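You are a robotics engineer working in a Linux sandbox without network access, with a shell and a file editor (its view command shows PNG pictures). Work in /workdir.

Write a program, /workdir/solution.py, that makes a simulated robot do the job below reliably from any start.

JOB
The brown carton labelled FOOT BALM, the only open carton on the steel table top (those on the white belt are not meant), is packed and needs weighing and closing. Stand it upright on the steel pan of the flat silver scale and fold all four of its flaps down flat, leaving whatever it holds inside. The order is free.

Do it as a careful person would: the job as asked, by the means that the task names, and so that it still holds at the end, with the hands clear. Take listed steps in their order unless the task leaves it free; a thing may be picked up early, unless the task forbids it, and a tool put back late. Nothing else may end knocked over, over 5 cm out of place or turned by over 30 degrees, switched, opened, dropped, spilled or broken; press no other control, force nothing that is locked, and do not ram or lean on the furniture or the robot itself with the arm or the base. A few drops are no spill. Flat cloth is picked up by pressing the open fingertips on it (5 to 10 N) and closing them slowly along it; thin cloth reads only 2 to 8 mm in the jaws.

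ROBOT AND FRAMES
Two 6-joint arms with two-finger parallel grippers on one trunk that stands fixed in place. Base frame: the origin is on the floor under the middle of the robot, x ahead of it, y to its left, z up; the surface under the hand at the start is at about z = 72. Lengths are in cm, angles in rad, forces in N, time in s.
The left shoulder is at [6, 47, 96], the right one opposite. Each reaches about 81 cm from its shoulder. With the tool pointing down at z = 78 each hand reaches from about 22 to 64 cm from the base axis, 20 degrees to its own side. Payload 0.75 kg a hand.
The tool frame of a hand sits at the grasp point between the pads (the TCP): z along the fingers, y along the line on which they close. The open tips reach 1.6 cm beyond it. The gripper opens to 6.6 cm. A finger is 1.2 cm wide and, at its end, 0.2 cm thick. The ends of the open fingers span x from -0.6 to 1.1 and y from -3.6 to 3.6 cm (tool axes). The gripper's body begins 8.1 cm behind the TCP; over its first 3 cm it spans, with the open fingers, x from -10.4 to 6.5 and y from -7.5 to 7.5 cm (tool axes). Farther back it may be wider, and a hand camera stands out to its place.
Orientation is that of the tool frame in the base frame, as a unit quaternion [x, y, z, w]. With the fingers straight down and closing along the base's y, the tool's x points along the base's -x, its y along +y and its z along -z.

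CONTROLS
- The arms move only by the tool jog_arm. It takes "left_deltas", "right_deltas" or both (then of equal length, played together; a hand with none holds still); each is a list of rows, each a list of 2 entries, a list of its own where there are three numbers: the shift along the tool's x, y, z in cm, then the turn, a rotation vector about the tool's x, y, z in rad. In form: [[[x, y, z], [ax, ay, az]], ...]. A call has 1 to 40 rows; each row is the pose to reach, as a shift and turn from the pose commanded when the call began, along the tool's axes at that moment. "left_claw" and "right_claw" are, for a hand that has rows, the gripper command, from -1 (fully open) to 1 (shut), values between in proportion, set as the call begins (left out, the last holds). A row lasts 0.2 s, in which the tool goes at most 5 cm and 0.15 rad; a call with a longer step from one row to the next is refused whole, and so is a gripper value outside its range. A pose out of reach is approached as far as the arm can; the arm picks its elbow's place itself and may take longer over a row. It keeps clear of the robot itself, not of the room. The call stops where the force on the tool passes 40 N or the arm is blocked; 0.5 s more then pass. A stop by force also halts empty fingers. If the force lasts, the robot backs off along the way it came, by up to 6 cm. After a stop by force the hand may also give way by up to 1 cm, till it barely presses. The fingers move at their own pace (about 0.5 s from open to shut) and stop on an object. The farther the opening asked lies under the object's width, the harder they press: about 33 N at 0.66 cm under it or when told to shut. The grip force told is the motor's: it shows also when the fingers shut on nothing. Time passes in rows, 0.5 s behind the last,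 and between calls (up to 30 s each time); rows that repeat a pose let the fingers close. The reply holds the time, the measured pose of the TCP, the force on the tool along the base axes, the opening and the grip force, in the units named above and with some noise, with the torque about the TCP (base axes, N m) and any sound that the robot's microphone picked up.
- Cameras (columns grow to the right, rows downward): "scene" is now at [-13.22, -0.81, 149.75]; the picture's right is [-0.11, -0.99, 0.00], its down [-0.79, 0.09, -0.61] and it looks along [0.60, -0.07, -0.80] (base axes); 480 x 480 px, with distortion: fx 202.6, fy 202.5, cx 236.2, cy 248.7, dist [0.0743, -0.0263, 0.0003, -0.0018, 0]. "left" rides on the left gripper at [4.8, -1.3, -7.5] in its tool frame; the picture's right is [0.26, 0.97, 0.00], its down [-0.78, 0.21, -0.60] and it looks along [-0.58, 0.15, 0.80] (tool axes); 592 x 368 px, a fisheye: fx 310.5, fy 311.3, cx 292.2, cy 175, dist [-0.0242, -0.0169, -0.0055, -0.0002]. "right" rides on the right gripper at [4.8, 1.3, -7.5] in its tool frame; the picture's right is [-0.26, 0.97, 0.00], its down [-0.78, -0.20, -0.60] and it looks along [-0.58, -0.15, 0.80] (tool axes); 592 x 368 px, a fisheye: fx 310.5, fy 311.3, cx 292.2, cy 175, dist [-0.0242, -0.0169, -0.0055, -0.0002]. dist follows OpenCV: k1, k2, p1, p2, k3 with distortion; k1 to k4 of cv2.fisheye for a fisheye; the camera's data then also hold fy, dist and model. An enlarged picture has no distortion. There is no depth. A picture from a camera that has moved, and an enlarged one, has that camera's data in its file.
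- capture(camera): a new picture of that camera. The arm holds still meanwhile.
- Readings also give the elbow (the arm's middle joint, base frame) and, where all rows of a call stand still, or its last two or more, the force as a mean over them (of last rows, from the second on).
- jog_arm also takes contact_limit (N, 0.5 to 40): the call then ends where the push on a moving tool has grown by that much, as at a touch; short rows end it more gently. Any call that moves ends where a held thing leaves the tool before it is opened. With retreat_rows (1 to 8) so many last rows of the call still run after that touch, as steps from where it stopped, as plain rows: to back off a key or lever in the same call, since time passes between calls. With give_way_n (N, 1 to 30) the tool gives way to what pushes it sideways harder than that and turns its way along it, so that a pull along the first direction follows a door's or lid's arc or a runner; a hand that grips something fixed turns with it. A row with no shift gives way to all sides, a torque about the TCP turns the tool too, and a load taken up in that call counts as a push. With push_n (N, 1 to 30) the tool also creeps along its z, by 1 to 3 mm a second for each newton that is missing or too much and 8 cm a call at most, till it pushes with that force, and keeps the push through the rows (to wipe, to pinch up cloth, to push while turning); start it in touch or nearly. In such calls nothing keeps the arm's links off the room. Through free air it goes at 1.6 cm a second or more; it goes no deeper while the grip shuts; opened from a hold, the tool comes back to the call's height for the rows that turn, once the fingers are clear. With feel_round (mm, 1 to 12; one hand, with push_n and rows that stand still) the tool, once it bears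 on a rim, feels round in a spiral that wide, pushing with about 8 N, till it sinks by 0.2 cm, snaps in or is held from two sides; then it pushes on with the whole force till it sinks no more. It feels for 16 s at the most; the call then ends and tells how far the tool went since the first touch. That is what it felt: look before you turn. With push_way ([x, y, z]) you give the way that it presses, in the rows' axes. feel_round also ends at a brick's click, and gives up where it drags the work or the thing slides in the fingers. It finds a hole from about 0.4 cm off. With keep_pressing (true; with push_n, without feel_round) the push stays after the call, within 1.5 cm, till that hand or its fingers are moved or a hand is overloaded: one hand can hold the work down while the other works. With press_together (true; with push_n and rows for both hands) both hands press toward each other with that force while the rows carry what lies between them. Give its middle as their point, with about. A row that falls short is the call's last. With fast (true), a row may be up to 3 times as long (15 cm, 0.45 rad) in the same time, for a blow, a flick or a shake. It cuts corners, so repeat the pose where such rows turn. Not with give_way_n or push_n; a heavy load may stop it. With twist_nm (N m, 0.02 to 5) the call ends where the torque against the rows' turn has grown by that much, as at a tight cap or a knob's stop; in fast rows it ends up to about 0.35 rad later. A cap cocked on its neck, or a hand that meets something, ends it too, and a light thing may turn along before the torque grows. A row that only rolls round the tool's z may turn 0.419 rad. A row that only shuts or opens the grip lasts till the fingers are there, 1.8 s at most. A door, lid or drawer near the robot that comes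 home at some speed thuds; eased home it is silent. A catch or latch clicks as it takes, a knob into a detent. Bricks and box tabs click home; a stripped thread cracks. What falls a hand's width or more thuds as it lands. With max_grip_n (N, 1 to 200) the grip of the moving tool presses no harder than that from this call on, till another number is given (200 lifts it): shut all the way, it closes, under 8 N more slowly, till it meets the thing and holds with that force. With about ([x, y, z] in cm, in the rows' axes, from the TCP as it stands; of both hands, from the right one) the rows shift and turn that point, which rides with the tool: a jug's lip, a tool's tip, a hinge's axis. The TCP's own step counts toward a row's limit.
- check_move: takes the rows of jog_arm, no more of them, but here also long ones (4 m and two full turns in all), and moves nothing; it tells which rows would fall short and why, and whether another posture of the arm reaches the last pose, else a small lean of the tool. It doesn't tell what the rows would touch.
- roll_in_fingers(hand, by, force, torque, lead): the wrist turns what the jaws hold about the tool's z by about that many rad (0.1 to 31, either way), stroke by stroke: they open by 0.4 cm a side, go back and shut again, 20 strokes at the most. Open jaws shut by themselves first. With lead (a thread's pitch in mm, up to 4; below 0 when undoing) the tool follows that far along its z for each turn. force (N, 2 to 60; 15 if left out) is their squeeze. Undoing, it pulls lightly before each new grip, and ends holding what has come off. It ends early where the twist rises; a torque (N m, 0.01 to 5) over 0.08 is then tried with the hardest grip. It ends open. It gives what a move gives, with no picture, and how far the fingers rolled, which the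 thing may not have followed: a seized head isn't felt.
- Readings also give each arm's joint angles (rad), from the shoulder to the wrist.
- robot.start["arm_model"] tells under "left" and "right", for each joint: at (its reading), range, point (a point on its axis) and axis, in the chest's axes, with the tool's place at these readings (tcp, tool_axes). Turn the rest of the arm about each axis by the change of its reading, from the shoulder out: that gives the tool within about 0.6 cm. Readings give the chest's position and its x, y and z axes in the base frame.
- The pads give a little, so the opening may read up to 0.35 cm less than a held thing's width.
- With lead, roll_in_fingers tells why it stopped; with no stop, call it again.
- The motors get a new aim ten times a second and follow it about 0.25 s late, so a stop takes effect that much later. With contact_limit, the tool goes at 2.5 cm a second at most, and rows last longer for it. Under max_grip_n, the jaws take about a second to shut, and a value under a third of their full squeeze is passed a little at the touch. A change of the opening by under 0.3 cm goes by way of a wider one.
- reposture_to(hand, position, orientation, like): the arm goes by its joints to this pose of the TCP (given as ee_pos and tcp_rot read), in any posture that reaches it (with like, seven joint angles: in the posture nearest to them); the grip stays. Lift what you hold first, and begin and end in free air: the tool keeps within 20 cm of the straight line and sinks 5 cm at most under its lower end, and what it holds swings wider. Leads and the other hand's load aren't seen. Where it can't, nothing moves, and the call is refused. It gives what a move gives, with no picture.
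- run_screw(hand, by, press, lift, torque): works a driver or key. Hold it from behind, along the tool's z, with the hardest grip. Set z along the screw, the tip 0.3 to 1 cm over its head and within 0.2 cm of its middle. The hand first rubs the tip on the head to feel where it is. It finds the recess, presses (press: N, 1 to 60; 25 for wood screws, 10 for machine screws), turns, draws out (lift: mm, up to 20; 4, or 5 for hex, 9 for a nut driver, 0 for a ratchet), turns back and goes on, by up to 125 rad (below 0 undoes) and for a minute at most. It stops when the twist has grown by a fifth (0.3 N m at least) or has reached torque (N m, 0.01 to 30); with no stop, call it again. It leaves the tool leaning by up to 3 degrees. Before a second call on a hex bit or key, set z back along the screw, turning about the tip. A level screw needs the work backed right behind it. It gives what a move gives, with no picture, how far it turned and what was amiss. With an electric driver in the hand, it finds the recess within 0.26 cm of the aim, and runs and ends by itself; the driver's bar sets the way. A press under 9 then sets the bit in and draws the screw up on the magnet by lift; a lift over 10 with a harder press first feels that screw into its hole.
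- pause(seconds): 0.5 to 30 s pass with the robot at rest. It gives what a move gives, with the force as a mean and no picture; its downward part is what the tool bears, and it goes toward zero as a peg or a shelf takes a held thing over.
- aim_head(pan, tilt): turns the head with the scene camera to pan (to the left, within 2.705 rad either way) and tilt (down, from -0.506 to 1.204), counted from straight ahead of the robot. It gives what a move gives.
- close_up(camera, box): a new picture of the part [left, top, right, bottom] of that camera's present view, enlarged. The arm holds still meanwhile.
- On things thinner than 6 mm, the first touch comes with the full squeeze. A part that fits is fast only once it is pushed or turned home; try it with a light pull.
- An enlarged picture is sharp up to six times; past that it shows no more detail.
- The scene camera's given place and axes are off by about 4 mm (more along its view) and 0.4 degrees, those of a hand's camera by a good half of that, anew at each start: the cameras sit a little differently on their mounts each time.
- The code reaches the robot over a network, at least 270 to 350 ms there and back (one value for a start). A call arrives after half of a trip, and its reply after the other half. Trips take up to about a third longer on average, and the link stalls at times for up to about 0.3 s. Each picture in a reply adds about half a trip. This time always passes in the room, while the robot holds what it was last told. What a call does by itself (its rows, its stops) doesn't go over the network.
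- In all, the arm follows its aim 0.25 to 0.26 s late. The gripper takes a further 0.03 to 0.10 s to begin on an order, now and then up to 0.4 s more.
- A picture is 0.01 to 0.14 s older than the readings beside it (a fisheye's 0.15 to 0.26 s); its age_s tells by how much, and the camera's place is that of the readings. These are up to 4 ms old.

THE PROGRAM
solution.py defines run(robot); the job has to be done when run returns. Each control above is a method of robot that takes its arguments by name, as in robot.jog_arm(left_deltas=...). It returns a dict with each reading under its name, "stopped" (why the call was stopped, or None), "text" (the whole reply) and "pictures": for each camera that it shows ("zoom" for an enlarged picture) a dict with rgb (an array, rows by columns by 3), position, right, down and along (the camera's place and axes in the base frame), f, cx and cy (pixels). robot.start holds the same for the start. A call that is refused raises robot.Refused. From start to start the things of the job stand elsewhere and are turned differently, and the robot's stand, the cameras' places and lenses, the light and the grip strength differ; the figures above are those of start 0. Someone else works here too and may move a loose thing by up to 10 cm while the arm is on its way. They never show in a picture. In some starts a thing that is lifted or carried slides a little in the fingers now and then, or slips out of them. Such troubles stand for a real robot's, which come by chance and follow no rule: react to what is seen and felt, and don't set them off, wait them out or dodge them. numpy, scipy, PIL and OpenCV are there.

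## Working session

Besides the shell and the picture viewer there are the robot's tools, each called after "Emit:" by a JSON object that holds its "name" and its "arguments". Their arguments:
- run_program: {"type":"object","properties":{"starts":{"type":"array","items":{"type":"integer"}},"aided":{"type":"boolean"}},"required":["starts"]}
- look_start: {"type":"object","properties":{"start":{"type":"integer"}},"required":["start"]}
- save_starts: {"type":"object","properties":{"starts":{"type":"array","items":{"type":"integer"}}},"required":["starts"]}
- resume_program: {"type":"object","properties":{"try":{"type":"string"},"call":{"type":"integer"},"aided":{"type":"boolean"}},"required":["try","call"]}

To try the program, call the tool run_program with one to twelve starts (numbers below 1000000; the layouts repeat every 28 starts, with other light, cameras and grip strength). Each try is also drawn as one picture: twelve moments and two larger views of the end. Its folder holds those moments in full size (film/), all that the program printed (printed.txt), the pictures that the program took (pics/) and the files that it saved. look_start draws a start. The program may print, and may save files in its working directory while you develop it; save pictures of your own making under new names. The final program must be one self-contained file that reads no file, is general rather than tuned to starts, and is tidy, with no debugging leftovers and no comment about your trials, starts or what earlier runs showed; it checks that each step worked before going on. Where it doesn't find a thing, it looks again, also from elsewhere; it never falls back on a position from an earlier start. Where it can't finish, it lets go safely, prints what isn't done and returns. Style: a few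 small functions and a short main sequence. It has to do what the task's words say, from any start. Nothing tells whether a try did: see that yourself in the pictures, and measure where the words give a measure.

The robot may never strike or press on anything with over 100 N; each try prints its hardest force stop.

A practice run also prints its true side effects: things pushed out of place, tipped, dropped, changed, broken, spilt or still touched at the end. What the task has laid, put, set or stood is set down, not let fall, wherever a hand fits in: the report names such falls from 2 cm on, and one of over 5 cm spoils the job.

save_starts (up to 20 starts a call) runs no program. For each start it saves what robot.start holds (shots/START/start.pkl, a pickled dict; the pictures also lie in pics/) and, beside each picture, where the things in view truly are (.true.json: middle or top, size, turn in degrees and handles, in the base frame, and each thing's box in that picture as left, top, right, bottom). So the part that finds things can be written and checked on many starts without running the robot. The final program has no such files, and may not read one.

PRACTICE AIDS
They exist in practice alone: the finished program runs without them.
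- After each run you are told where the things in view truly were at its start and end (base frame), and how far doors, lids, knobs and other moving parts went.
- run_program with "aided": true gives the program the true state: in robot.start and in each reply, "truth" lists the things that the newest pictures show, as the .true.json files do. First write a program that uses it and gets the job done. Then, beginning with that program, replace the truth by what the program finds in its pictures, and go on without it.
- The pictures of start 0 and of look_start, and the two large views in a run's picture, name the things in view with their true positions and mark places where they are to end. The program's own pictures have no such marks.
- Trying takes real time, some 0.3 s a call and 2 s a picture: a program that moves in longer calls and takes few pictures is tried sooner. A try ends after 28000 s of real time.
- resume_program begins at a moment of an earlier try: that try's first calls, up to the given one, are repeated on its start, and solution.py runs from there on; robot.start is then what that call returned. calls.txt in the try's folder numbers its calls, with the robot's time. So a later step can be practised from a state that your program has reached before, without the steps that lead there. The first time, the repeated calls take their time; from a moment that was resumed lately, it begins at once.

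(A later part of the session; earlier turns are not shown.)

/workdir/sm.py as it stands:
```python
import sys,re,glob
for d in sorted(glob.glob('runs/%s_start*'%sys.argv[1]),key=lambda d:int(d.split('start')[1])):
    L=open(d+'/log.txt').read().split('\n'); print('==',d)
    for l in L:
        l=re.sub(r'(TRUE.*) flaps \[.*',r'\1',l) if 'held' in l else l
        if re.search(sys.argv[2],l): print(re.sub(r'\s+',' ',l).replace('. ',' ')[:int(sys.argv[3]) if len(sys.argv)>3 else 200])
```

Emit:
{"name": "run_program", "arguments": {"starts": [0,1,3,4,5,6,7,8], "aided": true}}

```text
start 0: the program ran to its end; ended at 200 s after 106 calls; force stops 0; side effects: none; picture: runs/011_start0/film.png
truly, at the start (base frame, cm): cardboard carton middle [42.2, 19.6, 77.7], turned 159.0 degrees; check scale pan top [39.8, -27.0, 73.8], turned -90.0 degrees; left carton flap middle [50.9, 16.2, 86.5], turned to 0.0 degrees (shut 90.0, open 0.0); right carton flap middle [33.1, 23.1, 86.5], turned to -7.0 degrees (shut 90.0, open 0.0); front carton flap middle [44.9, 26.6, 86.8], turned to -10.0 degrees (shut 90.0, open 0.0); back carton flap middle [39.6, 12.9, 86.8], turned to -4.0 degrees (shut 90.0, open 0.0); foot balm tube middle [42.2, 16.3, 73.6], turned 69.0 degrees; tube cap middle [49.6, 20.1, 74.5], turned -111.0 degrees; foot balm tube middle [42.2, 22.9, 73.6], turned -111.0 degrees; check scale middle [38.0, -27.0, 72.9], turned -90.0 degrees; taped carton middle [70.0, -5.0, 77.8], turned -95.0 degrees; tube cap middle [48.8, 57.9, 75.5], turned 90.0 degrees; tube cap middle [56.2, -27.6, 74.0], turned -89.0 degrees; check scale tare button middle [28.1, -34.1, 73.9], slid to -0.0 (shut 0.0, open 0.2); body cream tube middle [62.4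, -21.0, 73.0], turned -87.0 degrees; hand cream tube middle [56.7, 57.9, 75.3], turned 90.0 degrees
truly, at the end (base frame, cm): cardboard carton middle [39.7, -27.0, 79.5], turned 90.0 degrees; left carton flap middle [39.6, -33.0, 84.9], turned to 90.1 degrees (shut 90.0, open 0.0); right carton flap middle [39.7, -21.0, 84.9], turned to 90.1 degrees (shut 90.0, open 0.0); front carton flap middle [43.3, -27.0, 85.3], turned to 90.4 degrees (shut 90.0, open 0.0); back carton flap middle [36.1, -27.0, 85.3], turned to 90.3 degrees (shut 90.0, open 0.0); check scale tare button middle [28.1, -34.1, 73.9], slid to -0.0 (shut 0.0, open 0.2); foot balm tube middle [36.6, -28.2, 75.4], turned 0.0 degrees; foot balm tube middle [42.7, -25.8, 75.4], turned 180.0 degrees; check scale middle [38.0, -27.0, 72.9], turned -90.0 degrees; tube cap middle [48.8, 57.9, 75.5], turned 90.0 degrees; rubber stamp middle [42.0, -68.0, 75.9], turned -85.0 degrees; lot card middle [28.5, -71.0, 72.1], turned -90.0 degrees; hand cream tube middle [56.7, 57.9, 75.3], turned 90.0 degrees; tube cap middle [48.9, 68.1, 75.5], turned 90.0 degrees
truly, parts that move: left carton flap turns from 90 (shut) to 0 (open) degrees: 0 at the start, 0 to 90.3 on the way, 90.1 at the end; right carton flap turns from 90 (shut) to 0 (open) degrees: -7 at the start, -7 to 90.1 on the way, 90.1 at the end; front carton flap turns from 90 (shut) to 0 (open) degrees: -10 at the start, -10 to 90.5 on the way, 90.4 at the end; back carton flap turns from 90 (shut) to 0 (open) degrees: -4 at the start, -4 to 90.5 on the way, 90.3 at the end; check scale tare button slides from 0 (shut) to 2 (open) mm: -0 at the start, -0 to -0 on the way, -0 at the end; carton belt button slides from 0 (shut) to 4 (open)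 mm: -0 at the start, -0 to -0 on the way, -0 at the end
The carton stands on the scale with its four flaps folded down.

start 1: the program ran to its end; ended at 193 s after 104 calls; force stops 0; side effects: none; picture: runs/011_start1/film.png
truly, at the start (base frame, cm): cardboard carton middle [47.4, 16.4, 77.7], turned 51.0 degrees; check scale pan top [44.8, -22.0, 73.8], turned -90.0 degrees; left carton flap middle [41.6, 9.1, 86.5], turned to 0.0 degrees (shut 90.0, open 0.0); right carton flap middle [53.5, 24.0, 86.5], turned to -7.0 degrees (shut 90.0, open 0.0); front carton flap middle [53.3, 11.7, 86.8], turned to -10.0 degrees (shut 90.0, open 0.0); back carton flap middle [41.8, 20.9, 86.8], turned to -4.0 degrees (shut 90.0, open 0.0); tube cap middle [45.6, 9.2, 74.5], turned 141.0 degrees; check scale middle [43.0, -22.0, 72.9], turned -90.0 degrees; check scale tare button middle [33.1, -29.1, 73.9], slid to -0.0 (shut 0.0, open 0.2); foot balm tube middle [50.6, 15.4, 73.6], turned 141.0 degrees; tube cap middle [49.2, 23.6, 74.5], turned -39.0 degrees; tube cap middle [61.2, -22.6, 74.0], turned -89.0 degrees; body cream tube middle [67.4, -16.0, 73.0], turned -87.0 degrees
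truly, at the end (base frame, cm): cardboard carton middle [44.6, -21.9, 79.5], turned 90.0 degrees; check scale pan top [44.8, -22.0, 73.8], turned -90.0 degrees; left carton flap middle [44.6, -27.9, 84.7], turned to 94.0 degrees (shut 90.0, open 0.0); right carton flap middle [44.6, -15.9, 84.9], turned to 91.1 degrees (shut 90.0, open 0.0); front carton flap middle [48.2, -21.9, 85.3], turned to 90.4 degrees (shut 90.0, open 0.0); back carton flap middle [41.0, -21.9, 85.3], turned to 90.3 degrees (shut 90.0, open 0.0); check scale tare button middle [33.1, -29.1, 73.9], slid to -0.0 (shut 0.0, open 0.2); tube cap middle [47.6, -28.6, 76.3], turned -180.0 degrees; lot card middle [33.5, -66.0, 72.1], turned -90.0 degrees; rubber stamp middle [47.0, -63.0, 75.9], turned -85.0 degrees; check scale middle [43.0, -22.0, 72.9], turned -90.0 degrees; foot balm tube middle [47.5, -20.7, 75.4], turned -180.0 degrees
truly, parts that move: left carton flap turns from 90 (shut) to 0 (open) degrees: 0 at the start, 0 to 94.2 on the way, 94 at the end; right carton flap turns from 90 (shut) to 0 (open) degrees: -7 at the start, -7 to 91.5 on the way, 91.1 at the end; front carton flap turns from 90 (shut) to 0 (open) degrees: -10 at the start, -10.3 to 90.5 on the way, 90.4 at the end; back carton flap turns from 90 (shut) to 0 (open) degrees: -4 at the start, -8.5 to 90.6 on the way, 90.3 at the end; check scale tare button slides from 0 (shut) to 2 (open) mm: -0 at the start, -0 to -0 on the way, -0 at the end; carton belt button slides from 0 (shut) to 4 (open) mm: -0 at the start, -0 to -0 on the way, -0 at the end
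The carton stands on the scale with its four flaps folded down.

start 3: the program ran to its end; ended at 251 s after 126 calls; force stops 0; side effects: none; picture: runs/011_start3/film.png
truly, at the start (base frame, cm): cardboard carton middle [31.0, 9.7, 77.7], turned 175.0 degrees; check scale pan top [39.8, -22.0, 73.8], turned -90.0 degrees; left carton flap middle [40.3, 8.9, 86.5], turned to 0.0 degrees (shut 90.0, open 0.0); right carton flap middle [21.3, 10.5, 86.5], turned to -7.0 degrees (shut 90.0, open 0.0); front carton flap middle [31.6, 17.2, 86.8], turned to -10.0 degrees (shut 90.0, open 0.0); back carton flap middle [30.4, 2.5, 86.8], turned to -4.0 degrees (shut 90.0, open 0.0); foot balm tube middle [31.9, 6.5, 73.6], turned 85.0 degrees; tube cap middle [24.1, 7.2, 74.5], turned 85.0 degrees; tube cap middle [37.9, 12.2, 74.5], turned -95.0 degrees; check scale middle [38.0, -22.0, 72.9], turned -90.0 degrees; foot balm tube middle [30.1, 12.9, 73.6], turned -95.0 degrees; check scale tare button middle [28.1, -29.1, 73.9], slid to -0.0 (shut 0.0, open 0.2); tube cap middle [56.2, -22.6, 74.0], turned -89.0 degrees; body cream tube middle [62.4, -16.0, 73.0], turned -87.0 degrees; taped carton middle [70.0, 0.0, 77.8], turned -95.0 degrees; body cream tube middle [64.1, -22.5, 73.0], turned -89.0 degrees
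truly, at the end (base frame, cm): cardboard carton middle [39.8, -22.1, 79.5], turned -90.0 degrees; check scale pan top [39.8, -22.0, 73.8], turned -90.0 degrees; left carton flap middle [39.8, -16.1, 84.9], turned to 90.8 degrees (shut 90.0, open 0.0); right carton flap middle [39.9, -28.1, 84.7], turned to 94.6 degrees (shut 90.0, open 0.0); front carton flap middle [36.2, -22.1, 85.3], turned to 90.3 degrees (shut 90.0, open 0.0); back carton flap middle [43.4, -22.0, 85.3], turned to 90.4 degrees (shut 90.0, open 0.0); check scale tare button middle [28.1, -29.1, 73.9], slid to -0.0 (shut 0.0, open 0.2); tube cap middle [43.1, -28.9, 76.3], turned -179.0 degrees; rubber stamp middle [42.0, -63.0, 75.9], turned -85.0 degrees; lot card middle [28.5, -66.0, 72.1], turned -90.0 degrees; foot balm tube middle [43.0, -21.0, 75.4], turned -179.0 degrees; check scale middle [38.0, -22.0, 72.9], turned -90.0 degrees; tube cap middle [48.8, 62.9, 75.5], turned 90.0 degrees
truly, parts that move: left carton flap turns from 90 (shut) to 0 (open) degrees: 0 at the start, 0 to 91.3 on the way, 90.8 at the end; right carton flap turns from 90 (shut) to 0 (open) degrees: -7 at the start, -7 to 94.9 on the way, 94.6 at the end; front carton flap turns from 90 (shut) to 0 (open) degrees: -10 at the start, -10 to 90.6 on the way, 90.3 at the end; back carton flap turns from 90 (shut) to 0 (open) degrees: -4 at the start, -4 to 90.5 on the way, 90.4 at the end; check scale tare button slides from 0 (shut) to 2 (open) mm: -0 at the start, -0 to -0 on the way, -0 at the end; carton belt button slides from 0 (shut) to 4 (open) mm: -0 at the start, -0 to -0 on the way, -0 at the end
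The carton stands on the scale with its four flaps folded down.

start 4: the program ran to its end; ended at 159 s after 78 calls; force stops 0; side effects: none; picture: runs/011_start4/film.png
truly, at the start (base frame, cm): cardboard carton middle [39.6, -0.8, 77.7], turned -3.0 degrees; check scale pan top [44.8, -22.0, 73.8], turned -90.0 degrees; left carton flap middle [30.3, -0.3, 86.5], turned to 0.0 degrees (shut 90.0, open 0.0); right carton flap middle [49.3, -1.4, 86.5], turned to -7.0 degrees (shut 90.0, open 0.0); front carton flap middle [39.2, -8.3, 86.8], turned to -10.0 degrees (shut 90.0, open 0.0); back carton flap middle [40.0, 6.4, 86.8], turned to -4.0 degrees (shut 90.0, open 0.0); foot balm tube middle [38.6, 2.4, 73.6], turned -93.0 degrees; tube cap middle [32.7, -3.5, 74.5], turned 87.0 degrees; tube cap middle [46.5, 1.9, 74.5], turned -93.0 degrees; foot balm tube middle [40.6, -4.0, 73.6], turned 87.0 degrees; check scale tare button middle [33.1, -29.1, 73.9], slid to -0.0 (shut 0.0, open 0.2); check scale middle [43.0, -22.0, 72.9], turned -90.0 degrees
truly, at the end (base frame, cm): cardboard carton middle [44.8, -21.9, 79.5], turned -90.0 degrees; left carton flap middle [44.8, -15.9, 84.9], turned to 91.1 degrees (shut 90.0, open 0.0); right carton flap middle [44.8, -27.9, 84.9], turned to 91.3 degrees (shut 90.0, open 0.0); front carton flap middle [41.2, -21.9, 85.3], turned to 90.4 degrees (shut 90.0, open 0.0); back carton flap middle [48.4, -21.9, 85.3], turned to 90.3 degrees (shut 90.0, open 0.0); check scale tare button middle [33.1, -29.1, 73.9], slid to -0.0 (shut 0.0, open 0.2); tube cap middle [47.8, -28.7, 76.3], turned 179.0 degrees; lot card middle [33.5, -66.0, 72.1], turned -90.0 degrees; foot balm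 tube middle [41.7, -23.1, 75.4], turned 0.0 degrees; rubber stamp middle [47.0, -63.0, 75.9], turned -85.0 degrees; check scale middle [43.0, -22.0, 72.9], turned -90.0 degrees; foot balm tube middle [47.9, -20.8, 75.4], turned 179.0 degrees; tube cap middle [41.7, -15.2, 76.3], turned 0.0 degrees; tube cap middle [53.8, 62.9, 75.5], turned 90.0 degrees
truly, parts that move: left carton flap turns from 90 (shut) to 0 (open) degrees: 0 at the start, 0 to 91.4 on the way, 91.1 at the end; right carton flap turns from 90 (shut) to 0 (open) degrees: -7 at the start, -7 to 91.7 on the way, 91.3 at the end; front carton flap turns from 90 (shut) to 0 (open) degrees: -10 at the start, -10 to 90.6 on the way, 90.4 at the end; back carton flap turns from 90 (shut) to 0 (open) degrees: -4 at the start, -4 to 90.5 on the way, 90.3 at the end; check scale tare button slides from 0 (shut) to 2 (open) mm: -0 at the start, -0 to -0 on the way, -0 at the end; carton belt button slides from 0 (shut) to 4 (open) mm: -0 at the start, -0 to -0 on the way, -0 at the end
The carton stands on the scale with its four flaps folded down.

start 5: the program ran to its end; ended at 162 s after 82 calls; force stops 0; side effects: none; picture: runs/011_start5/film.png
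truly, at the start (base frame, cm): cardboard carton middle [37.8, -0.7, 77.7], turned -105.0 degrees; check scale pan top [34.8, -27.0, 73.8], turned -90.0 degrees; left carton flap middle [40.2, 8.3, 86.5], turned to 0.0 degrees (shut 90.0, open 0.0); right carton flap middle [35.3, -10.1, 86.5], turned to -7.0 degrees (shut 90.0, open 0.0); front carton flap middle [30.5, 1.2, 86.8], turned to -10.0 degrees (shut 90.0, open 0.0); back carton flap middle [44.7, -2.6, 86.8], turned to -4.0 degrees (shut 90.0, open 0.0); tube cap middle [36.5, 6.6, 74.5], turned -15.0 degrees; foot balm tube middle [34.5, -1.1, 73.6], turned -15.0 degrees; tube cap middle [39.1, -8.0, 74.5], turned 165.0 degrees; foot balm tube middle [41.1, -0.3, 73.6], turned 165.0 degrees; check scale middle [33.0, -27.0, 72.9], turned -90.0 degrees; check scale tare button middle [23.1, -34.1, 73.9], slid to -0.0 (shut 0.0, open 0.2); tube cap middle [51.2, -27.6, 74.0], turned -89.0 degrees
truly, at the end (base frame, cm): cardboard carton middle [35.0, -26.9, 79.5], turned -90.0 degrees; check scale pan top [34.8, -27.0, 73.8], turned -90.0 degrees; left carton flap middle [35.0, -20.9, 84.9], turned to 90.3 degrees (shut 90.0, open 0.0); right carton flap middle [35.0, -32.9, 84.9], turned to 90.2 degrees (shut 90.0, open 0.0); front carton flap middle [31.4, -26.9, 85.3], turned to 90.3 degrees (shut 90.0, open 0.0); back carton flap middle [38.6, -26.9, 85.3], turned to 90.4 degrees (shut 90.0, open 0.0); tube cap middle [37.4, -34.7, 76.3], turned 174.0 degrees; check scale tare button middle [23.1, -34.1, 73.9], slid to -0.0 (shut 0.0, open 0.2); foot balm tube middle [31.7, -28.0, 75.4], turned 1.0 degrees; foot balm tube middle [38.2, -26.8, 75.4], turned 174.0 degrees; check scale middle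 [33.0, -27.0, 72.9], turned -90.0 degrees; tube cap middle [43.8, 57.9, 75.5], turned 90.0 degrees; tube cap middle [31.5, -20.1, 76.3], turned 1.0 degrees; carton belt button middle [53.0, -59.5, 79.1], slid to -0.0 (shut 0.0, open 0.4); rubber stamp middle [37.0, -68.0, 75.9], turned -85.0 degrees; hand cream tube middle [51.8, 57.9, 75.3], turned 90.0 degrees
truly, parts that move: left carton flap turns from 90 (shut) to 0 (open) degrees: 0 at the start, 0 to 90.6 on the way, 90.3 at the end; right carton flap turns from 90 (shut) to 0 (open) degrees: -7 at the start, -7 to 90.2 on the way, 90.2 at the end; front carton flap turns from 90 (shut) to 0 (open) degrees: -10 at the start, -10 to 90.5 on the way, 90.3 at the end; back carton flap turns from 90 (shut) to 0 (open) degrees: -4 at the start, -5.8 to 90.6 on the way, 90.4 at the end; check scale tare button slides from 0 (shut) to 2 (open) mm: -0 at the start, -0 to -0 on the way, -0 at the end; carton belt button slides from 0 (shut) to 4 (open) mm: -0 at the start, -0 to -0 on the way, -0 at the end; tray belt button slides from 0 (shut) to 4 (open) mm: -0 at the start, -0 to -0 on the way, -0 at the end
The carton stands on the scale with its four flaps folded down.

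start 6: the program ran to its end; ended at 211 s after 106 calls; force stops 0; side effects: none; picture: runs/011_start6/film.png
truly, at the start (base frame, cm): cardboard carton middle [30.0, 15.6, 77.7], turned 119.0 degrees; check scale pan top [39.8, -22.0, 73.8], turned -90.0 degrees; left carton flap middle [34.5, 7.4, 86.5], turned to 0.0 degrees (shut 90.0, open 0.0); right carton flap middle [25.3, 24.1, 86.5], turned to -7.0 degrees (shut 90.0, open 0.0); front carton flap middle [36.6, 19.3, 86.8], turned to -10.0 degrees (shut 90.0, open 0.0); back carton flap middle [23.7, 12.1, 86.8], turned to -4.0 degrees (shut 90.0, open 0.0); tube cap middle [36.0, 11.2, 74.5], turned -151.0 degrees; foot balm tube middle [27.9, 13.0, 73.6], turned 29.0 degrees; foot balm tube middle [32.1, 18.2, 73.6], turned -151.0 degrees; tube cap middle [24.0, 20.0, 74.5], turned 29.0 degrees; check scale middle [38.0, -22.0, 72.9], turned -90.0 degrees; tube cap middle [48.8, 62.9, 75.5], turned 90.0 degrees; check scale tare button middle [28.1, -29.1, 73.9], slid to -0.0 (shut 0.0, open 0.2); hand cream tube middle [56.7, 62.9, 75.3], turned 90.0 degrees
truly, at the end (base frame, cm): cardboard carton middle [39.7, -21.9, 79.5], turned -89.0 degrees; left carton flap middle [39.7, -15.9, 84.9], turned to 90.1 degrees (shut 90.0, open 0.0); right carton flap middle [39.8, -27.9, 84.9], turned to 90.1 degrees (shut 90.0, open 0.0); front carton flap middle [36.1, -22.0, 85.3], turned to 90.4 degrees (shut 90.0, open 0.0); back carton flap middle [43.3, -21.9, 85.3], turned to 90.3 degrees (shut 90.0, open 0.0); check scale tare button middle [28.1, -29.1, 73.9], slid to -0.0 (shut 0.0, open 0.2); tube cap middle [43.2, -28.6, 76.3], turned -179.0 degrees; rubber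 stamp middle [42.0, -63.0, 75.9], turned -85.0 degrees; foot balm tube middle [36.8, -23.0, 75.4], turned 0.0 degrees; lot card middle [28.5, -66.0, 72.1], turned -90.0 degrees; foot balm tube middle [43.0, -20.7, 75.4], turned -179.0 degrees; check scale middle [38.0, -22.0, 72.9], turned -90.0 degrees; tube cap middle [48.8, 62.9, 75.5], turned 90.0 degrees; tube cap middle [36.8, -15.1, 76.3], turned 0.0 degrees
truly, parts that move: left carton flap turns from 90 (shut) to 0 (open) degrees: 0 at the start, -0.1 to 90.1 on the way, 90.1 at the end; right carton flap turns from 90 (shut) to 0 (open) degrees: -7 at the start, -7 to 90.1 on the way, 90.1 at the end; front carton flap turns from 90 (shut) to 0 (open) degrees: -10 at the start, -10 to 90.5 on the way, 90.4 at the end; back carton flap turns from 90 (shut) to 0 (open) degrees: -4 at the start, -4 to 90.4 on the way, 90.3 at the end; check scale tare button slides from 0 (shut) to 2 (open) mm: -0 at the start, -0 to -0 on the way, -0 at the end; carton belt button slides from 0 (shut) to 4 (open) mm: -0 at the start, -0 to -0 on the way, -0 at the end; tray belt button slides from 0 (shut) to 4 (open) mm: -0 at the start, -0 to -0 on the way, -0 at the end
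The carton stands on the scale with its four flaps folded down.

start 7: the program ran to its end; ended at 216 s after 110 calls; force stops 0; side effects: none; picture: runs/011_start7/film.png
truly, at the start (base frame, cm): cardboard carton middle [36.0, 17.1, 77.7], turned 156.0 degrees; check scale pan top [39.8, -17.0, 73.8], turned -90.0 degrees; left carton flap middle [44.6, 13.4, 86.5], turned to 0.0 degrees (shut 90.0, open 0.0); right carton flap middle [27.1, 21.0, 86.5], turned to -7.0 degrees (shut 90.0, open 0.0); front carton flap middle [39.0, 24.0, 86.8], turned to -10.0 degrees (shut 90.0, open 0.0); back carton flap middle [33.1, 10.5, 86.8], turned to -4.0 degrees (shut 90.0, open 0.0); check scale middle [38.0, -17.0, 72.9], turned -90.0 degrees; foot balm tube middle [35.9, 13.8, 73.6], turned 66.0 degrees; foot balm tube middle [36.1, 20.4, 73.6], turned -114.0 degrees; tube cap middle [28.6, 16.9, 74.5], turned 66.0 degrees; tube cap middle [43.4, 17.3, 74.5], turned -114.0 degrees; check scale tare button middle [28.1, -24.1, 73.9], slid to -0.0 (shut 0.0, open 0.2); tube cap middle [56.2, -17.6, 74.0], turned -89.0 degrees; body cream tube middle [62.4, -11.0, 73.0], turned -87.0 degrees; body cream tube middle [64.1, -17.5, 73.0], turned -89.0 degrees; taped carton middle [70.0, 5.0, 77.8], turned -95.0 degrees
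truly, at the end (base frame, cm): cardboard carton middle [39.9, -16.9, 79.5], turned -90.0 degrees; check scale pan top [39.8, -17.0, 73.8], turned -90.0 degrees; left carton flap middle [39.9, -10.9, 84.9], turned to 90.6 degrees (shut 90.0, open 0.0); right carton flap middle [39.9, -22.9, 84.8], turned to 91.9 degrees (shut 90.0, open 0.0); front carton flap middle [36.3, -16.9, 85.3], turned to 90.3 degrees (shut 90.0, open 0.0); back carton flap middle [43.5, -16.9, 85.3], turned to 90.4 degrees (shut 90.0, open 0.0); rubber stamp middle [42.0, -58.0, 75.9], turned -85.0 degrees; lot card middle [28.5, -61.0, 72.1], turned -90.0 degrees; check scale tare button middle [28.1, -24.1, 73.9], slid to -0.0 (shut 0.0, open 0.2); tube cap middle [45.0, -23.6, 76.3], turned -176.0 degrees; carton belt button middle [58.0, -49.5, 79.1], slid to -0.0 (shut 0.0, open 0.4); tray belt button middle [58.0, -55.5, 79.1], slid to -0.0 (shut 0.0, open 0.4); foot balm tube middle [39.8, -18.1, 75.4], turned -1.0 degrees; ink pad middle [41.0, -69.5, 72.8], turned -90.0 degrees; tube belt button middle [58.0, -61.5, 79.1], slid to -0.0 (shut 0.0, open 0.4); check scale middle [38.0, -17.0, 72.9], turned -90.0 degrees
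truly, parts that move: left carton flap turns from 90 (shut) to 0 (open) degrees: 0 at the start, 0 to 91 on the way, 90.6 at the end; right carton flap turns from 90 (shut) to 0 (open) degrees: -7 at the start, -7.2 to 92.2 on the way, 91.9 at the end; front carton flap turns from 90 (shut) to 0 (open) degrees: -10 at the start, -17.7 to 90.6 on the way, 90.3 at the end; back carton flap turns from 90 (shut) to 0 (open) degrees: -4 at the start, -4.7 to 90.5 on the way, 90.4 at the end; check scale tare button slides from 0 (shut) to 2 (open) mm: -0 at the start, -0 to -0 on the way, -0 at the end; carton belt button slides from 0 (shut) to 4 (open) mm: -0 at the start, -0 to -0 on the way, -0 at the end; tray belt button slides from 0 (shut) to 4 (open) mm: -0 at the start, -0 to -0 on the way, -0 at the end; tube belt button slides from 0 (shut) to 4 (open) mm: -0 at the start, -0 to -0 on the way, -0 at the end
The carton stands on the scale with its four flaps folded down.

start 8: the program ran to its end; ended at 149 s after 75 calls; force stops 0; side effects: none; picture: runs/011_start8/film.png
truly, at the start (base frame, cm): cardboard carton middle [39.7, 0.1, 77.7], turned -75.0 degrees; check scale pan top [39.8, -27.0, 73.8], turned -90.0 degrees; left carton flap middle [37.2, 9.1, 86.5], turned to 0.0 degrees (shut 90.0, open 0.0); right carton flap middle [42.3, -9.3, 86.5], turned to -7.0 degrees (shut 90.0, open 0.0); front carton flap middle [32.4, -1.9, 86.8], turned to -10.0 degrees (shut 90.0, open 0.0); back carton flap middle [46.6, 2.0, 86.8], turned to -4.0 degrees (shut 90.0, open 0.0); tube cap middle [44.5, -5.5, 74.5], turned -165.0 degrees; foot balm tube middle [37.0, -1.9, 73.6], turned 15.0 degrees; tube cap middle [34.9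, 5.7, 74.5], turned 15.0 degrees; check scale middle [38.0, -27.0, 72.9], turned -90.0 degrees; foot balm tube middle [42.4, 2.1, 73.6], turned -165.0 degrees; check scale tare button middle [28.1, -34.1, 73.9], slid to -0.0 (shut 0.0, open 0.2); tube cap middle [56.2, -27.6, 74.0], turned -89.0 degrees; body cream tube middle [62.4, -21.0, 73.0], turned -87.0 degrees; body cream tube middle [64.1, -27.5, 73.0], turned -89.0 degrees; taped carton middle [70.0, -5.0, 77.8], turned -95.0 degrees
truly, at the end (base frame, cm): cardboard carton middle [39.8, -27.1, 79.5], turned -89.0 degrees; check scale pan top [39.8, -27.0, 73.8], turned -90.0 degrees; left carton flap middle [39.7, -21.1, 84.9], turned to 90.1 degrees (shut 90.0, open 0.0); right carton flap middle [39.8, -33.1, 84.9], turned to 90.8 degrees (shut 90.0, open 0.0); front carton flap middle [36.2, -27.1, 85.3], turned to 90.3 degrees (shut 90.0, open 0.0); back carton flap middle [43.4, -27.0, 85.3], turned to 90.4 degrees (shut 90.0, open 0.0); check scale tare button middle [28.1, -34.1, 73.9], slid to -0.0 (shut 0.0, open 0.2); tube cap middle [42.9, -33.7, 76.3], turned -179.0 degrees; foot balm tube middle [36.6, -28.3, 75.4], turned 1.0 degrees; foot balm tube middle [42.8, -25.8, 75.4], turned -179.0 degrees; check scale middle [38.0, -27.0, 72.9], turned -90.0 degrees; tube cap middle [36.5, -20.4, 76.3], turned 1.0 degrees; tube cap middle [48.8, 57.9, 75.5], turned 90.0 degrees; rubber stamp middle [42.0, -68.0, 75.9], turned -85.0 degrees; lot card middle [28.5, -71.0, 72.1], turned -90.0 degrees; carton belt button middle [58.0, -59.5, 79.1], slid to -0.0 (shut 0.0, open 0.4)
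truly, parts that move: left carton flap turns from 90 (shut) to 0 (open) degrees: 0 at the start, 0 to 90.2 on the way, 90.1 at the end; right carton flap turns from 90 (shut) to 0 (open) degrees: -7 at the start, -7 to 91.1 on the way, 90.8 at the end; front carton flap turns from 90 (shut) to 0 (open) degrees: -10 at the start, -10 to 90.6 on the way, 90.3 at the end; back carton flap turns from 90 (shut) to 0 (open) degrees: -4 at the start, -4.2 to 90.5 on the way, 90.4 at the end; check scale tare button slides from 0 (shut) to 2 (open) mm: -0 at the start, -0 to -0 on the way, -0 at the end; carton belt button slides from 0 (shut) to 4 (open) mm: -0 at the start, -0 to -0 on the way, -0 at the end
The carton stands on the scale with its four flaps folded down.
```

```bash
cd /workdir && python3 sm.py 011 "False|^plan|^set_down|heard" 190 | head -80
```

```text
== runs/011_start0
plan left 3 [33 0 72.] tilt [0 0.] yaw 180.0 flaps [ -7 -5 1 -10.]
set_down None [32.84 -0.18 72 ] tilt [0.6 0.8] yaw 179.4 flaps [-7 -5 1 -1.] clarity 0.56 TRUE [32.5, -0.4, 77.7] yaw 180.0 tilt 0 foot 72.0 flaps [-7.0, -3.7, 0.0, -7.5]
plan right 1 [ 39.6 -26.6 73.8] tilt [0 0.] yaw 90.0 flaps [-9 -4 3 -8.]
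set_down None [ 39.64 -26.78 73.8 ] tilt [-0.9 -0.3] yaw 89.5 flaps [-8 -0 2 -7.] clarity 0.57 TRUE [39.6, -27.0, 79.5] yaw 90.0 tilt 0 foot 73.8 flaps [-6.9, -3.6, -0.0, -7.6]
 [154] r move to [ 39.37 -31.79 85.09 1.56] err [0.01 0.05 0 ] 0.0deg F [5 1 6.] open 0.00 gf 25 ['heard: thud']
 [176] r move to [ 37 -26.82 85.11 -0.01] err [ 0.02 -0 0.24] -0.0deg F [ 4 1 12.] open 0.00 gf 25 ['heard: thud']
 [195] r move to [ 42.13 -26.65 85.11 -0.01] err [-0.02 0.05 0.23] -0.0deg F [ 4 4 12.] open 0.00 gf 25 ['heard: thud']
== runs/011_start1
plan left 1 [37.8 0 72 ] tilt [0 0.] yaw 0.0 flaps [ -8 -5 -1 -10.]
set_down None [37.9 0.25 72 ] tilt [-0.1 -0.4] yaw 0.2 flaps [ -8 -0 -1 -10.] clarity 0.64 TRUE [37.0, 0.8, 77.7] yaw 0.0 tilt 0 foot 72.0 flaps [-7.0, -8.2, -0.0, -10.3]
plan right 3 [ 45.8 -22.8 73.8] tilt [0 0.] yaw 90.0 flaps [ -8 -9 -1 -10.]
set_down None [ 45.79 -22.58 73.8 ] tilt [-0.4 -0.1] yaw 90.1 flaps [-8 -9 -1 -1.] clarity 0.58 TRUE [44.5, -21.9, 79.5] yaw 90.0 tilt 0 foot 73.8 flaps [-6.9, -7.8, -0.0, -7.0]
 [124] r move to [ 45.62 -17.5 85.1 1.57] err [-0.03 0.08 -0.12] -0.0deg F [4 3 6.] open 0.00 gf 25 ['heard: thud']
 [147] r move to [ 45.36 -27.35 85.1 1.58] err [-0.01 -0.01 -0.22] 0.0deg F [4 2 1.] open 0.00 gf 25 ['heard: thud']
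 [188] r move to [ 47.98 -22.37 85.11 0.01] err [0.15 0.04 0.23] 0.0deg F [ 9 3 12.] open 0.00 gf 25 ['heard: thud']
== runs/011_start3
plan left 1 [33 0 72.] tilt [0 0.] yaw -0.0 flaps [ -2 -11 -8 -3.]
set_down None [33.57 0.24 72 ] tilt [ 0.4 -0.7] yaw 1.1 flaps [-1 -1 -7 -4.] clarity 0.56 TRUE [32.5, 0.4, 77.7] yaw -178.0 tilt 1 foot 72.0 flaps [-7.0, -4.0, -0.0, -4.1]
plan right 3 [ 40.6 -22.6 73.8] tilt [0 0.] yaw 90.0 flaps [-3 -5 -6 -4.]
set_down None [ 40.78 -22.5 73.8 ] tilt [ 1.1 -0.7] yaw 89.8 flaps [-2 -5 -7 -1.] clarity 0.51 TRUE [40.0, -22.0, 79.5] yaw -90.0 tilt 1 foot 73.8 flaps [-7.0, -3.7, 0.0, -4.5]
 [206] r move to [ 40.8 -27.43 84.98 1.57] err [-0.03 0.06 -0.23] 0.1deg F [11 7 0.] open 0.00 gf 25 ['heard: thud']
 [246] r move to [ 43.25 -22.68 85.11 -0 ] err [0.07 0.03 0.11] 0.0deg F [-2 -1 7.] open 0.00 gf 25 ['heard: thud']
== runs/011_start4
plan right 3 [ 45.2 -22.2 73.8] tilt [0 0.] yaw -90.0 flaps [ -5 -4 -1 -10.]
set_down None [ 45.51 -22.12 73.8 ] tilt [1.4 0.1] yaw -90.6 flaps [-5 -3 -1 -0.] clarity 0.59 TRUE [44.8, -21.9, 79.5] yaw -90.0 tilt 0 foot 73.8 flaps [-7.0, -3.7, 0.0, -6.1]
 [132] r move to [ 47.83 -21.91 85.12 -0.01] err [0.03 0 0.3 ] -0.0deg F [ 2 1 10.] open 0.00 gf 23 ['heard: thud']
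== runs/011_start5
plan right 1 [ 35.4 -27.8 73.8] tilt [0 0.] yaw 90.0 flaps [ -1 -11 -3 -5.]
set_down None [ 35.59 -27.7 73.8 ] tilt [-1.1 0 ] yaw 89.9 flaps [-2 -1 -4 -5.] clarity 0.54 TRUE [34.9, -26.9, 79.5] yaw -90.0 tilt 0 foot 73.8 flaps [-7.0, -5.8, -0.0, -5.6]
 [136] r move to [ 32.88 -27.57 85.11 0.01] err [-0.03 -0.06 0.27] 0.1deg F [ 0 1 16.] open 0.00 gf 24 ['heard: thud']
== runs/011_start6
plan left 1 [33 0 72.] tilt [0 0.] yaw 0.0 flaps [-8 -4 0 -9.]
set_down None [32.77 -0.21 72 ] tilt [-0.8 0.2] yaw -0.2 flaps [ -8 -0 0 -10.] clarity 0.64 TRUE [32.2, 0.9, 77.7] yaw 0.0 tilt 0 foot 72.0 flaps [-7.0, -3.0, -0.0, -10.0]
plan right 3 [ 40.6 -23.2 73.8] tilt [0 0.] yaw -90.0 flaps [-7 -4 0 -9.]
set_down None [ 40.86 -23.17 73.8 ] tilt [ 1.4 -0.2] yaw -90.3 flaps [-7 -3 0 -0.] clarity 0.57 TRUE [39.7, -22.0, 79.6] yaw -90.0 tilt 1 foot 73.8 flaps [-7.0, -2.0, 0.0, -5.9]
 [162] r move to [ 40.57 -18.2 85.08 1.58] err [-0.03 0.02 -0.08] 0.0deg F [6 5 3.] open 0.00 gf 25 ['heard: thud']
 [206] r move to [ 38.27 -23.07 85.11 0.01] err [0 0.03 0.15] -0.0deg F [ 7 5 13.] open 0.00 gf 26 ['heard: thud']
== runs/011_start7
plan left 1 [33 3.8 72 ] tilt [0 0.] yaw -0.0 flaps [ -2 -12 -8 -4.]
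set_down None [33.56 3.51 72 ] tilt [ 0.1 -0.7] yaw 0.4 flaps [-2 0 -8 -5.] clarity 0.59 TRUE [32.4, 4.2, 77.7] yaw -179.0 tilt 0 foot 72.0 flaps [-7.1, -4.6, 0.0, -7.0]
plan right 3 [ 40.8 -18.2 73.8] tilt [0 0.] yaw 89.1 flaps [-3 -9 -7 -5.]
set_down None [ 40.89 -17.93 73.8 ] tilt [ 0.3 -0.2] yaw 89.5 flaps [-2 -9 -7 -0.] clarity 0.55 TRUE [39.9, -16.9, 79.5] yaw -90.0 tilt 0 foot 73.8 flaps [-7.1, -4.7, 0.0, -7.6]
 [123] r move to [ 40.63 -13.32 85.1 1.57] err [-0.07 0.14 -0.09] -0.2deg F [11 11 -0.] open 0.00 gf 23 ['heard: thud']
 [146] r move to [ 40.57 -22.83 85.1 1.57] err [-0 0.02 -0.01] 0.2deg F [3 3 6.] open 0.00 gf 22 ['heard: thud']
 [190] r move to [ 38.13 -18.25 85.11 -0.01] err [0.06 0.02 0.26] -0.1deg F [ 5 3 14.] open 0.00 gf 23 ['heard: thud']
 [209] r move to [ 43.66 -17.95 85.71 -0.01] err [-0.16 0.05 -0.31] 0.0deg F [ 4 3 10.] open 0.00 gf 22 ['heard: thud']
== runs/011_start8
plan right 1 [ 40 -27.8 73.8] tilt [0 0.] yaw 90.0 flaps [ -1 -10 -8 -6.]
set_down None [ 39.98 -27.77 73.8 ] tilt [-0.9 0.3] yaw 90.1 flaps [-1 -0 -9 -6.] clarity 0.59 TRUE [39.7, -27.1, 79.5] yaw -89.0 tilt 0 foot 73.8 flaps [-7.0, -4.2, -0.0, -5.2]
 [103] r move to [ 39.83 -32.85 85.1 1.58] err [-0 0.03 -0.03] -0.1deg F [2 2 8.] open 0.00 gf 26 ['heard: thud']
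 [123] r move to [ 37.61 -27.75 85.71 0.01] err [-0.17 -0.24 -0.2 ] 0.1deg F [4 1 7.] open 0.00 gf 26 ['heard: thud']
 [144] r move to [ 42.69 -27.78 85.11 0.01] err [0.04 0.04 0.32] 0.0deg F [ 3 1 13.] open 0.00 gf 27 ['heard: thud']
```

```bash
cd /workdir && sed -n 1,75p runs/011_start7/log.txt | tr -s ' ' | cut -c1-230
```

```text
 [4] l move to [ 28. 42. 104. -0.] err [-0.07 -0.13 0.12] -0.0deg F [12. -4. 5.] open 6.59 gf 0 
 grip (1,) open 0.0 gf 25.7 None
 [8] r move to [ 28. -20. 95. -0.] err [0.02 0.12 0.99] 0.1deg F [ 9. 12. 3.] open 0.00 gf 26 
 [9] r move to [ 28. -20. 95. -0.] err [ 0.06 -0.12 -0.04] -0.1deg F [-0. 0. 3.] open 0.00 gf 26 
align [-0.41 1.72]
 [12] r move to [ 28. -45. 104. 0.] err [-0.19 0.23 0.03] 0.2deg F [-1. 0. -9.] open 0.00 gf 26 
 match 0.46 [ 40.8 -18. 73.8 0. ]
 match 0.51 [ 40.8 -18.2 73.8 -0.01]
scale [ 40.8 -18.2 73.8 -0.01] [39.8, -17.0, 73.8]
carton [37.05 16.5 72. ] tilt [-0. -0.] yaw -24.2 flaps [ -2. -12. -8. -4.] clarity 0.67 TRUE [36.0, 17.1, 77.7] yaw 156.0 tilt 0 foot 72.0 flaps [-7.0, -4.0, 0.0, -10.0]
plan left 1 [33. 3.8 72. ] tilt [0. 0.] yaw -0.0 flaps [ -2. -12. -8. -4.]
 grip (-0.8,) open 5.91 gf 0.1 None
 [26] l move to [40.05 23.19 92.93 -0.42] err [ 0.44 -0.15 0.47] 0.0deg F [-11. 8. -1.] open 5.91 gf 0 
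 [27] l move to [40.05 23.19 92.93 -0.42] err [ 0.06 -0.11 -0.13] -0.3deg F [2. 0. 4.] open 5.91 gf 0 
still_there True [37.05 16.5 72. ] tilt [-0. -0.] yaw -24.2 flaps [ -2. -12. -8. -4.] clarity 0.67 
 [30] l move to [40.05 23.19 84.48 -0.42] err [-0.09 -0.15 0.12] -0.3deg F [ 2. -2. 6.] open 5.91 gf 0 
still_there True [37.05 16.5 72. ] tilt [-0. -0.] yaw -24.2 flaps [ -2. -12. -8. -4.] clarity 0.66 
 [33] l move to [39.88 22.83 81.48 -0.42] err [ 0.04 0.11 -0.02] 0.3deg F [ 4. -2. 6.] open 5.91 gf 0 
 grip (1,) open 0.21 gf 32.8 None
take_hold True [37.05 16.5 72. ] tilt [-0. -0.] yaw -24.2 flaps [ -2. -12. -8. -4.] clarity 0.66 
 [36] l move to [39.88 22.83 85.48 -0.41] err [ 0.43 0.35 -0.01] 0.1deg F [ -2. 0. -13.] open 0.36 gf 32 
 held True [38.22 19.11 73.86] tilt [ 9. -0.1] yaw -25.5 off [0.06 0.5 0.82] trim [-5.7 2.8] clarity 0.51 TRUE [36.9, 18.9, 79.3] yaw 155.0 tilt 9 foot 72.6 flaps [-7.2, -4.6, 0.0, -10.8]
 [39] l move to [35.45 21.17 86.26 -0.35] err [-0.27 0.11 0.14] -0.5deg F [-12. 9. -4.] open 0.30 gf 33 
 held True [33.01 16.19 75.15] tilt [4.7 0.2] yaw -22.1 off [0.13 0.43 0.76] trim [-5.7 3.9] clarity 0.55 TRUE [32.0, 16.3, 80.8] yaw 159.0 tilt 5 foot 74.5 flaps [-7.2, -4.6, 0.0, -16.6]
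 [42] l move to [34.25 16.06 86.32 -0.17] err [ 0.02 -0.03 -0.08] 0.5deg F [-11. 13. -3.] open 0.32 gf 33 
 held True [32.79 10.89 74.91] tilt [5.8 2.2] yaw -11.4 off [0.11 0.4 0.78] trim [-5.7 3.2] clarity 0.53 TRUE [32.0, 10.9, 80.5] yaw 169.0 tilt 6 foot 73.7 flaps [-7.1, -4.6, 0.0, -17.5]
 [44] l move to [33. 10.73 86.3 0.01] err [ 0.25 0.09 -0.18] 0.2deg F [-12. 15. -4.] open 0.30 gf 33 
 held True [32.78 5.68 74.81] tilt [7.5 1.7] yaw -1.2 off [0.01 0.21 0.98] trim [-5.7 2.1] clarity 0.58 TRUE [32.2, 5.6, 80.1] yaw 179.0 tilt 8 foot 73.2 flaps [-7.1, -4.6, 0.0, -17.7]
carry True [32.78 5.68 74.81] tilt [7.5 1.7] yaw -1.2 flaps [-2. 0. -8. -4.] clarity 0.58 
 [47] l move to [32.99 10.52 82.88 0.04] err [-0.1 -0.16 0.18] 0.2deg F [ 3. -2. 6.] open 0.25 gf 33 
 [49] l move to [32.99 10.52 81.18 0.04] err [ 0.08 -0.45 1.66] 0.1deg F [-2. 2. 27.] open 0.25 gf 33 
set_down None [33.56 3.51 72. ] tilt [ 0.1 -0.7] yaw 0.4 flaps [-2. 0. -8. -5.] clarity 0.59 TRUE [32.4, 4.2, 77.7] yaw -179.0 tilt 0 foot 72.0 flaps [-7.1, -4.6, 0.0, -7.0]
 grip (-0.3,) open 4.24 gf 0.1 None
 [54] l move to [33.03 10.16 96. 0.04] err [-0.03 0.15 -0.16] 0.1deg F [ 0. 0. -8.] open 4.24 gf 0 
 [57] l move to [ 28. 42. 104. -0.] err [-0.21 0.06 -0.4 ] 0.1deg F [11. -4. 2.] open 4.24 gf 0 
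 match 0.47 [ 40.8 -18.2 73.8 -0.01]
 match 0.47 [ 40.8 -18.2 73.8 -0.01]
check [ 40.8 -18.2 73.8 -0.01]
carton [33.23 3.45 72. ] tilt [-0. -0.] yaw 0.3 flaps [-3. -9. -7. -5.] clarity 0.66 TRUE [32.5, 4.1, 77.7] yaw -179.0 tilt 0 foot 72.0 flaps [-7.1, -4.6, 0.0, -7.7]
plan right 3 [ 40.8 -18.2 73.8] tilt [0. 0.] yaw 89.1 flaps [-3. -9. -7. -5.]
 grip (-0.8,) open 5.91 gf 0.0 None
 [68] r move to [33.26 -3.88 92.93 0.01] err [-0.2 0.16 -0.78] -0.2deg F [-12. -18. -5.] open 5.91 gf 0 
 [69] r move to [33.26 -3.88 92.93 0.01] err [-0.05 0.08 0.32] 0.1deg F [-0. -1. -7.] open 5.91 gf 0 
still_there True [33.23 3.45 72. ] tilt [-0. -0.] yaw 0.3 flaps [-3. -9. -7. -5.] clarity 0.68 
 [72] r move to [33.26 -3.88 84.48 0.01] err [ 0.11 -0.11 -0.3 ] 0.5deg F [2. 6. 5.] open 5.91 gf 0 
still_there True [33.23 3.45 72. ] tilt [-0. -0.] yaw 0.3 flaps [-3. -9. -7. -5.] clarity 0.68 
 [74] r move to [33.26 -3.48 81.48 0.01] err [ 0.13 -0.29 -0.05] 0.1deg F [3. 4. 5.] open 5.91 gf 0 
 grip (1,) open 0.23 gf 32.9 None
take_hold True [33.23 3.45 72. ] tilt [-0. -0.] yaw 0.3 flaps [-3. -9. -7. -5.] clarity 0.68 
 [78] r move to [33.26 -3.48 85.48 0. ] err [-0.08 -0.02 -0.24] 0.1deg F [ -1. -2. -12.] open 0.21 gf 33 
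 held True [33.18 3.77 76.06] tilt [ 0.9 -0.2] yaw -0.5 off [-0.11 0.16 2.19] trim [-0.6 0.1] clarity 0.65 TRUE [32.4, 4.4, 81.7] yaw -180.0 tilt 1 foot 75.9 flaps [-7.1, -4.7, 0.0, -7.6]
 [80] r move to [37.77 -8.37 85.48 0.39] err [ 0.17 -0.17 -0.16] -0.7deg F [16. 18. -5.] open 0.21 gf 33 
 held True [35.82 -2.18 76.01] tilt [-0. -1.4] yaw 21.0 off [ 0.09 -0.21 2.16] trim [-1. 1.] clarity 0.62 TRUE [34.8, -1.4, 81.6] yaw -158.0 tilt 1 foot 75.8 flaps [-7.1, -4.7, 0.0, -7.6]
 [84] r move to [ 41.89 -12.3 85.48 0.78] err [-0.07 -0.04 0.25] -0.1deg F [-10. -10. -6.] open 0.21 gf 33 
 held True [37.52 -7.78 76.35] tilt [-0.4 -0.9] yaw 43.8 off [ 0.3 -0.5 2.15] trim [-1.2 1.7] clarity 0.60 TRUE [36.6, -6.9, 82.0] yaw -136.0 tilt 1 foot 76.2 flaps [-7.1, -4.7, 0.0, -7.6]
 [86] r move to [ 45.28 -15.5 85.48 1.17] err [-0.2 -0.11 0.15] 0.3deg F [-12. -10. -2.] open 0.21 gf 33 
 held True [ 39.63 -13.47 76.18] tilt [-1.4 -1. ] yaw 66.9 off [ 0.58 -0.65 2.19] trim [-1.4 2.8] clarity 0.55 TRUE [38.5, -12.6, 81.8] yaw -113.0 tilt 1 foot 75.9 flaps [-7.1, -4.7, 0.0, -7.6]
 [89] r move to [ 47.73 -18.3 85.48 1.55] err [ 0.17 0.29 -0.03] 0.1deg F [-12. -8. -2.] open 0.21 gf 33 
 held True [ 41.86 -18.63 76.29] tilt [-0.9 -0.7] yaw 87.9 off [ 0.7 -1. 2.42] trim [-1.9 3.5] clarity 0.50 TRUE [40.9, -17.7, 81.7] yaw -91.0 tilt 1 foot 75.9 flaps [-7.1, -4.7, 0.0, -7.6]
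carry True [ 41.86 -18.63 76.29] tilt [-0.9 -0.7] yaw 87.9 flaps [-3. -9. -7. -0.] clarity 0.50 
 [91] r move to [ 47.03 -17.3 84.68 1.58] err [-0.01 -0.04 0.01] 0.2deg F [6. 4. 1.] open 0.21 gf 33 
 [93] r move to [ 47.03 -17.3 82.98 1.58] err [-0.1 0.2 0.25] -0.1deg F [2. 0. 6.] open 0.21 gf 33 
set_down None [ 40.89 -17.93 73.8 ] tilt [ 0.3 -0.2] yaw 89.5 flaps [-2. -9. -7. -0.] clarity 0.55 TRUE [39.9, -16.9, 79.5] yaw -90.0 tilt 0 foot 73.8 flaps [-7.1, -4.7, 0.0, -7.6]
 grip (-0.3,) open 4.28 gf 0.1 None
 [98] r move to [ 46.98 -17.12 96. 1.58] err [0.18 0.01 0.36] 0.1deg F [-2. -1. -9.] open 4.28 gf 0 
 [102] r move to [ 28. -45. 104. 0.] err [-0.29 -0.06 -0.05] 0.0deg F [11. 2. 4.] open 4.28 gf 0 
 match 0.39 [ 40.6 -17.8 73.8 0.01]
 match 0.39 [ 40.6 -17.8 73.8 0.01]
check [ 40.8 -18.2 73.8 -0.01]
carton [ 40.75 -17.83 73.8 ] tilt [-0. 0.] yaw 89.6 flaps [-1. -8. -9. -6.] clarity 0.64 TRUE [39.9, -16.9, 79.5] yaw -90.0 tilt 0 foot 73.8 flaps [-7.1, -3.7, 0.0, -7.9]
 grip (1,) open 0.0 gf 22.7 None
 [113] r move to [40.83 -5.67 95. 1.56] err [0.69 0.46 0.18] -0.1deg F [-18. -23. -8.] open 0.00 gf 22 
 [114] r move to [40.83 -5.67 95. 1.56] err [-0.16 -0.04 0.28] 0.2deg F [20. 22. 7.] open 0.00 gf 22 
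still_there True [ 40.75 -17.83 73.8 ] tilt [-0. 0.] yaw 89.6 flaps [-1. -8. -9. -6.] clarity 0.65 
 [119] r move to [ 40.78 -12.88 86.38 1.56] err [-0.1 -0.2 0.08] -0.0deg F [14. 15. -1.] open 0.00 gf 22 
```

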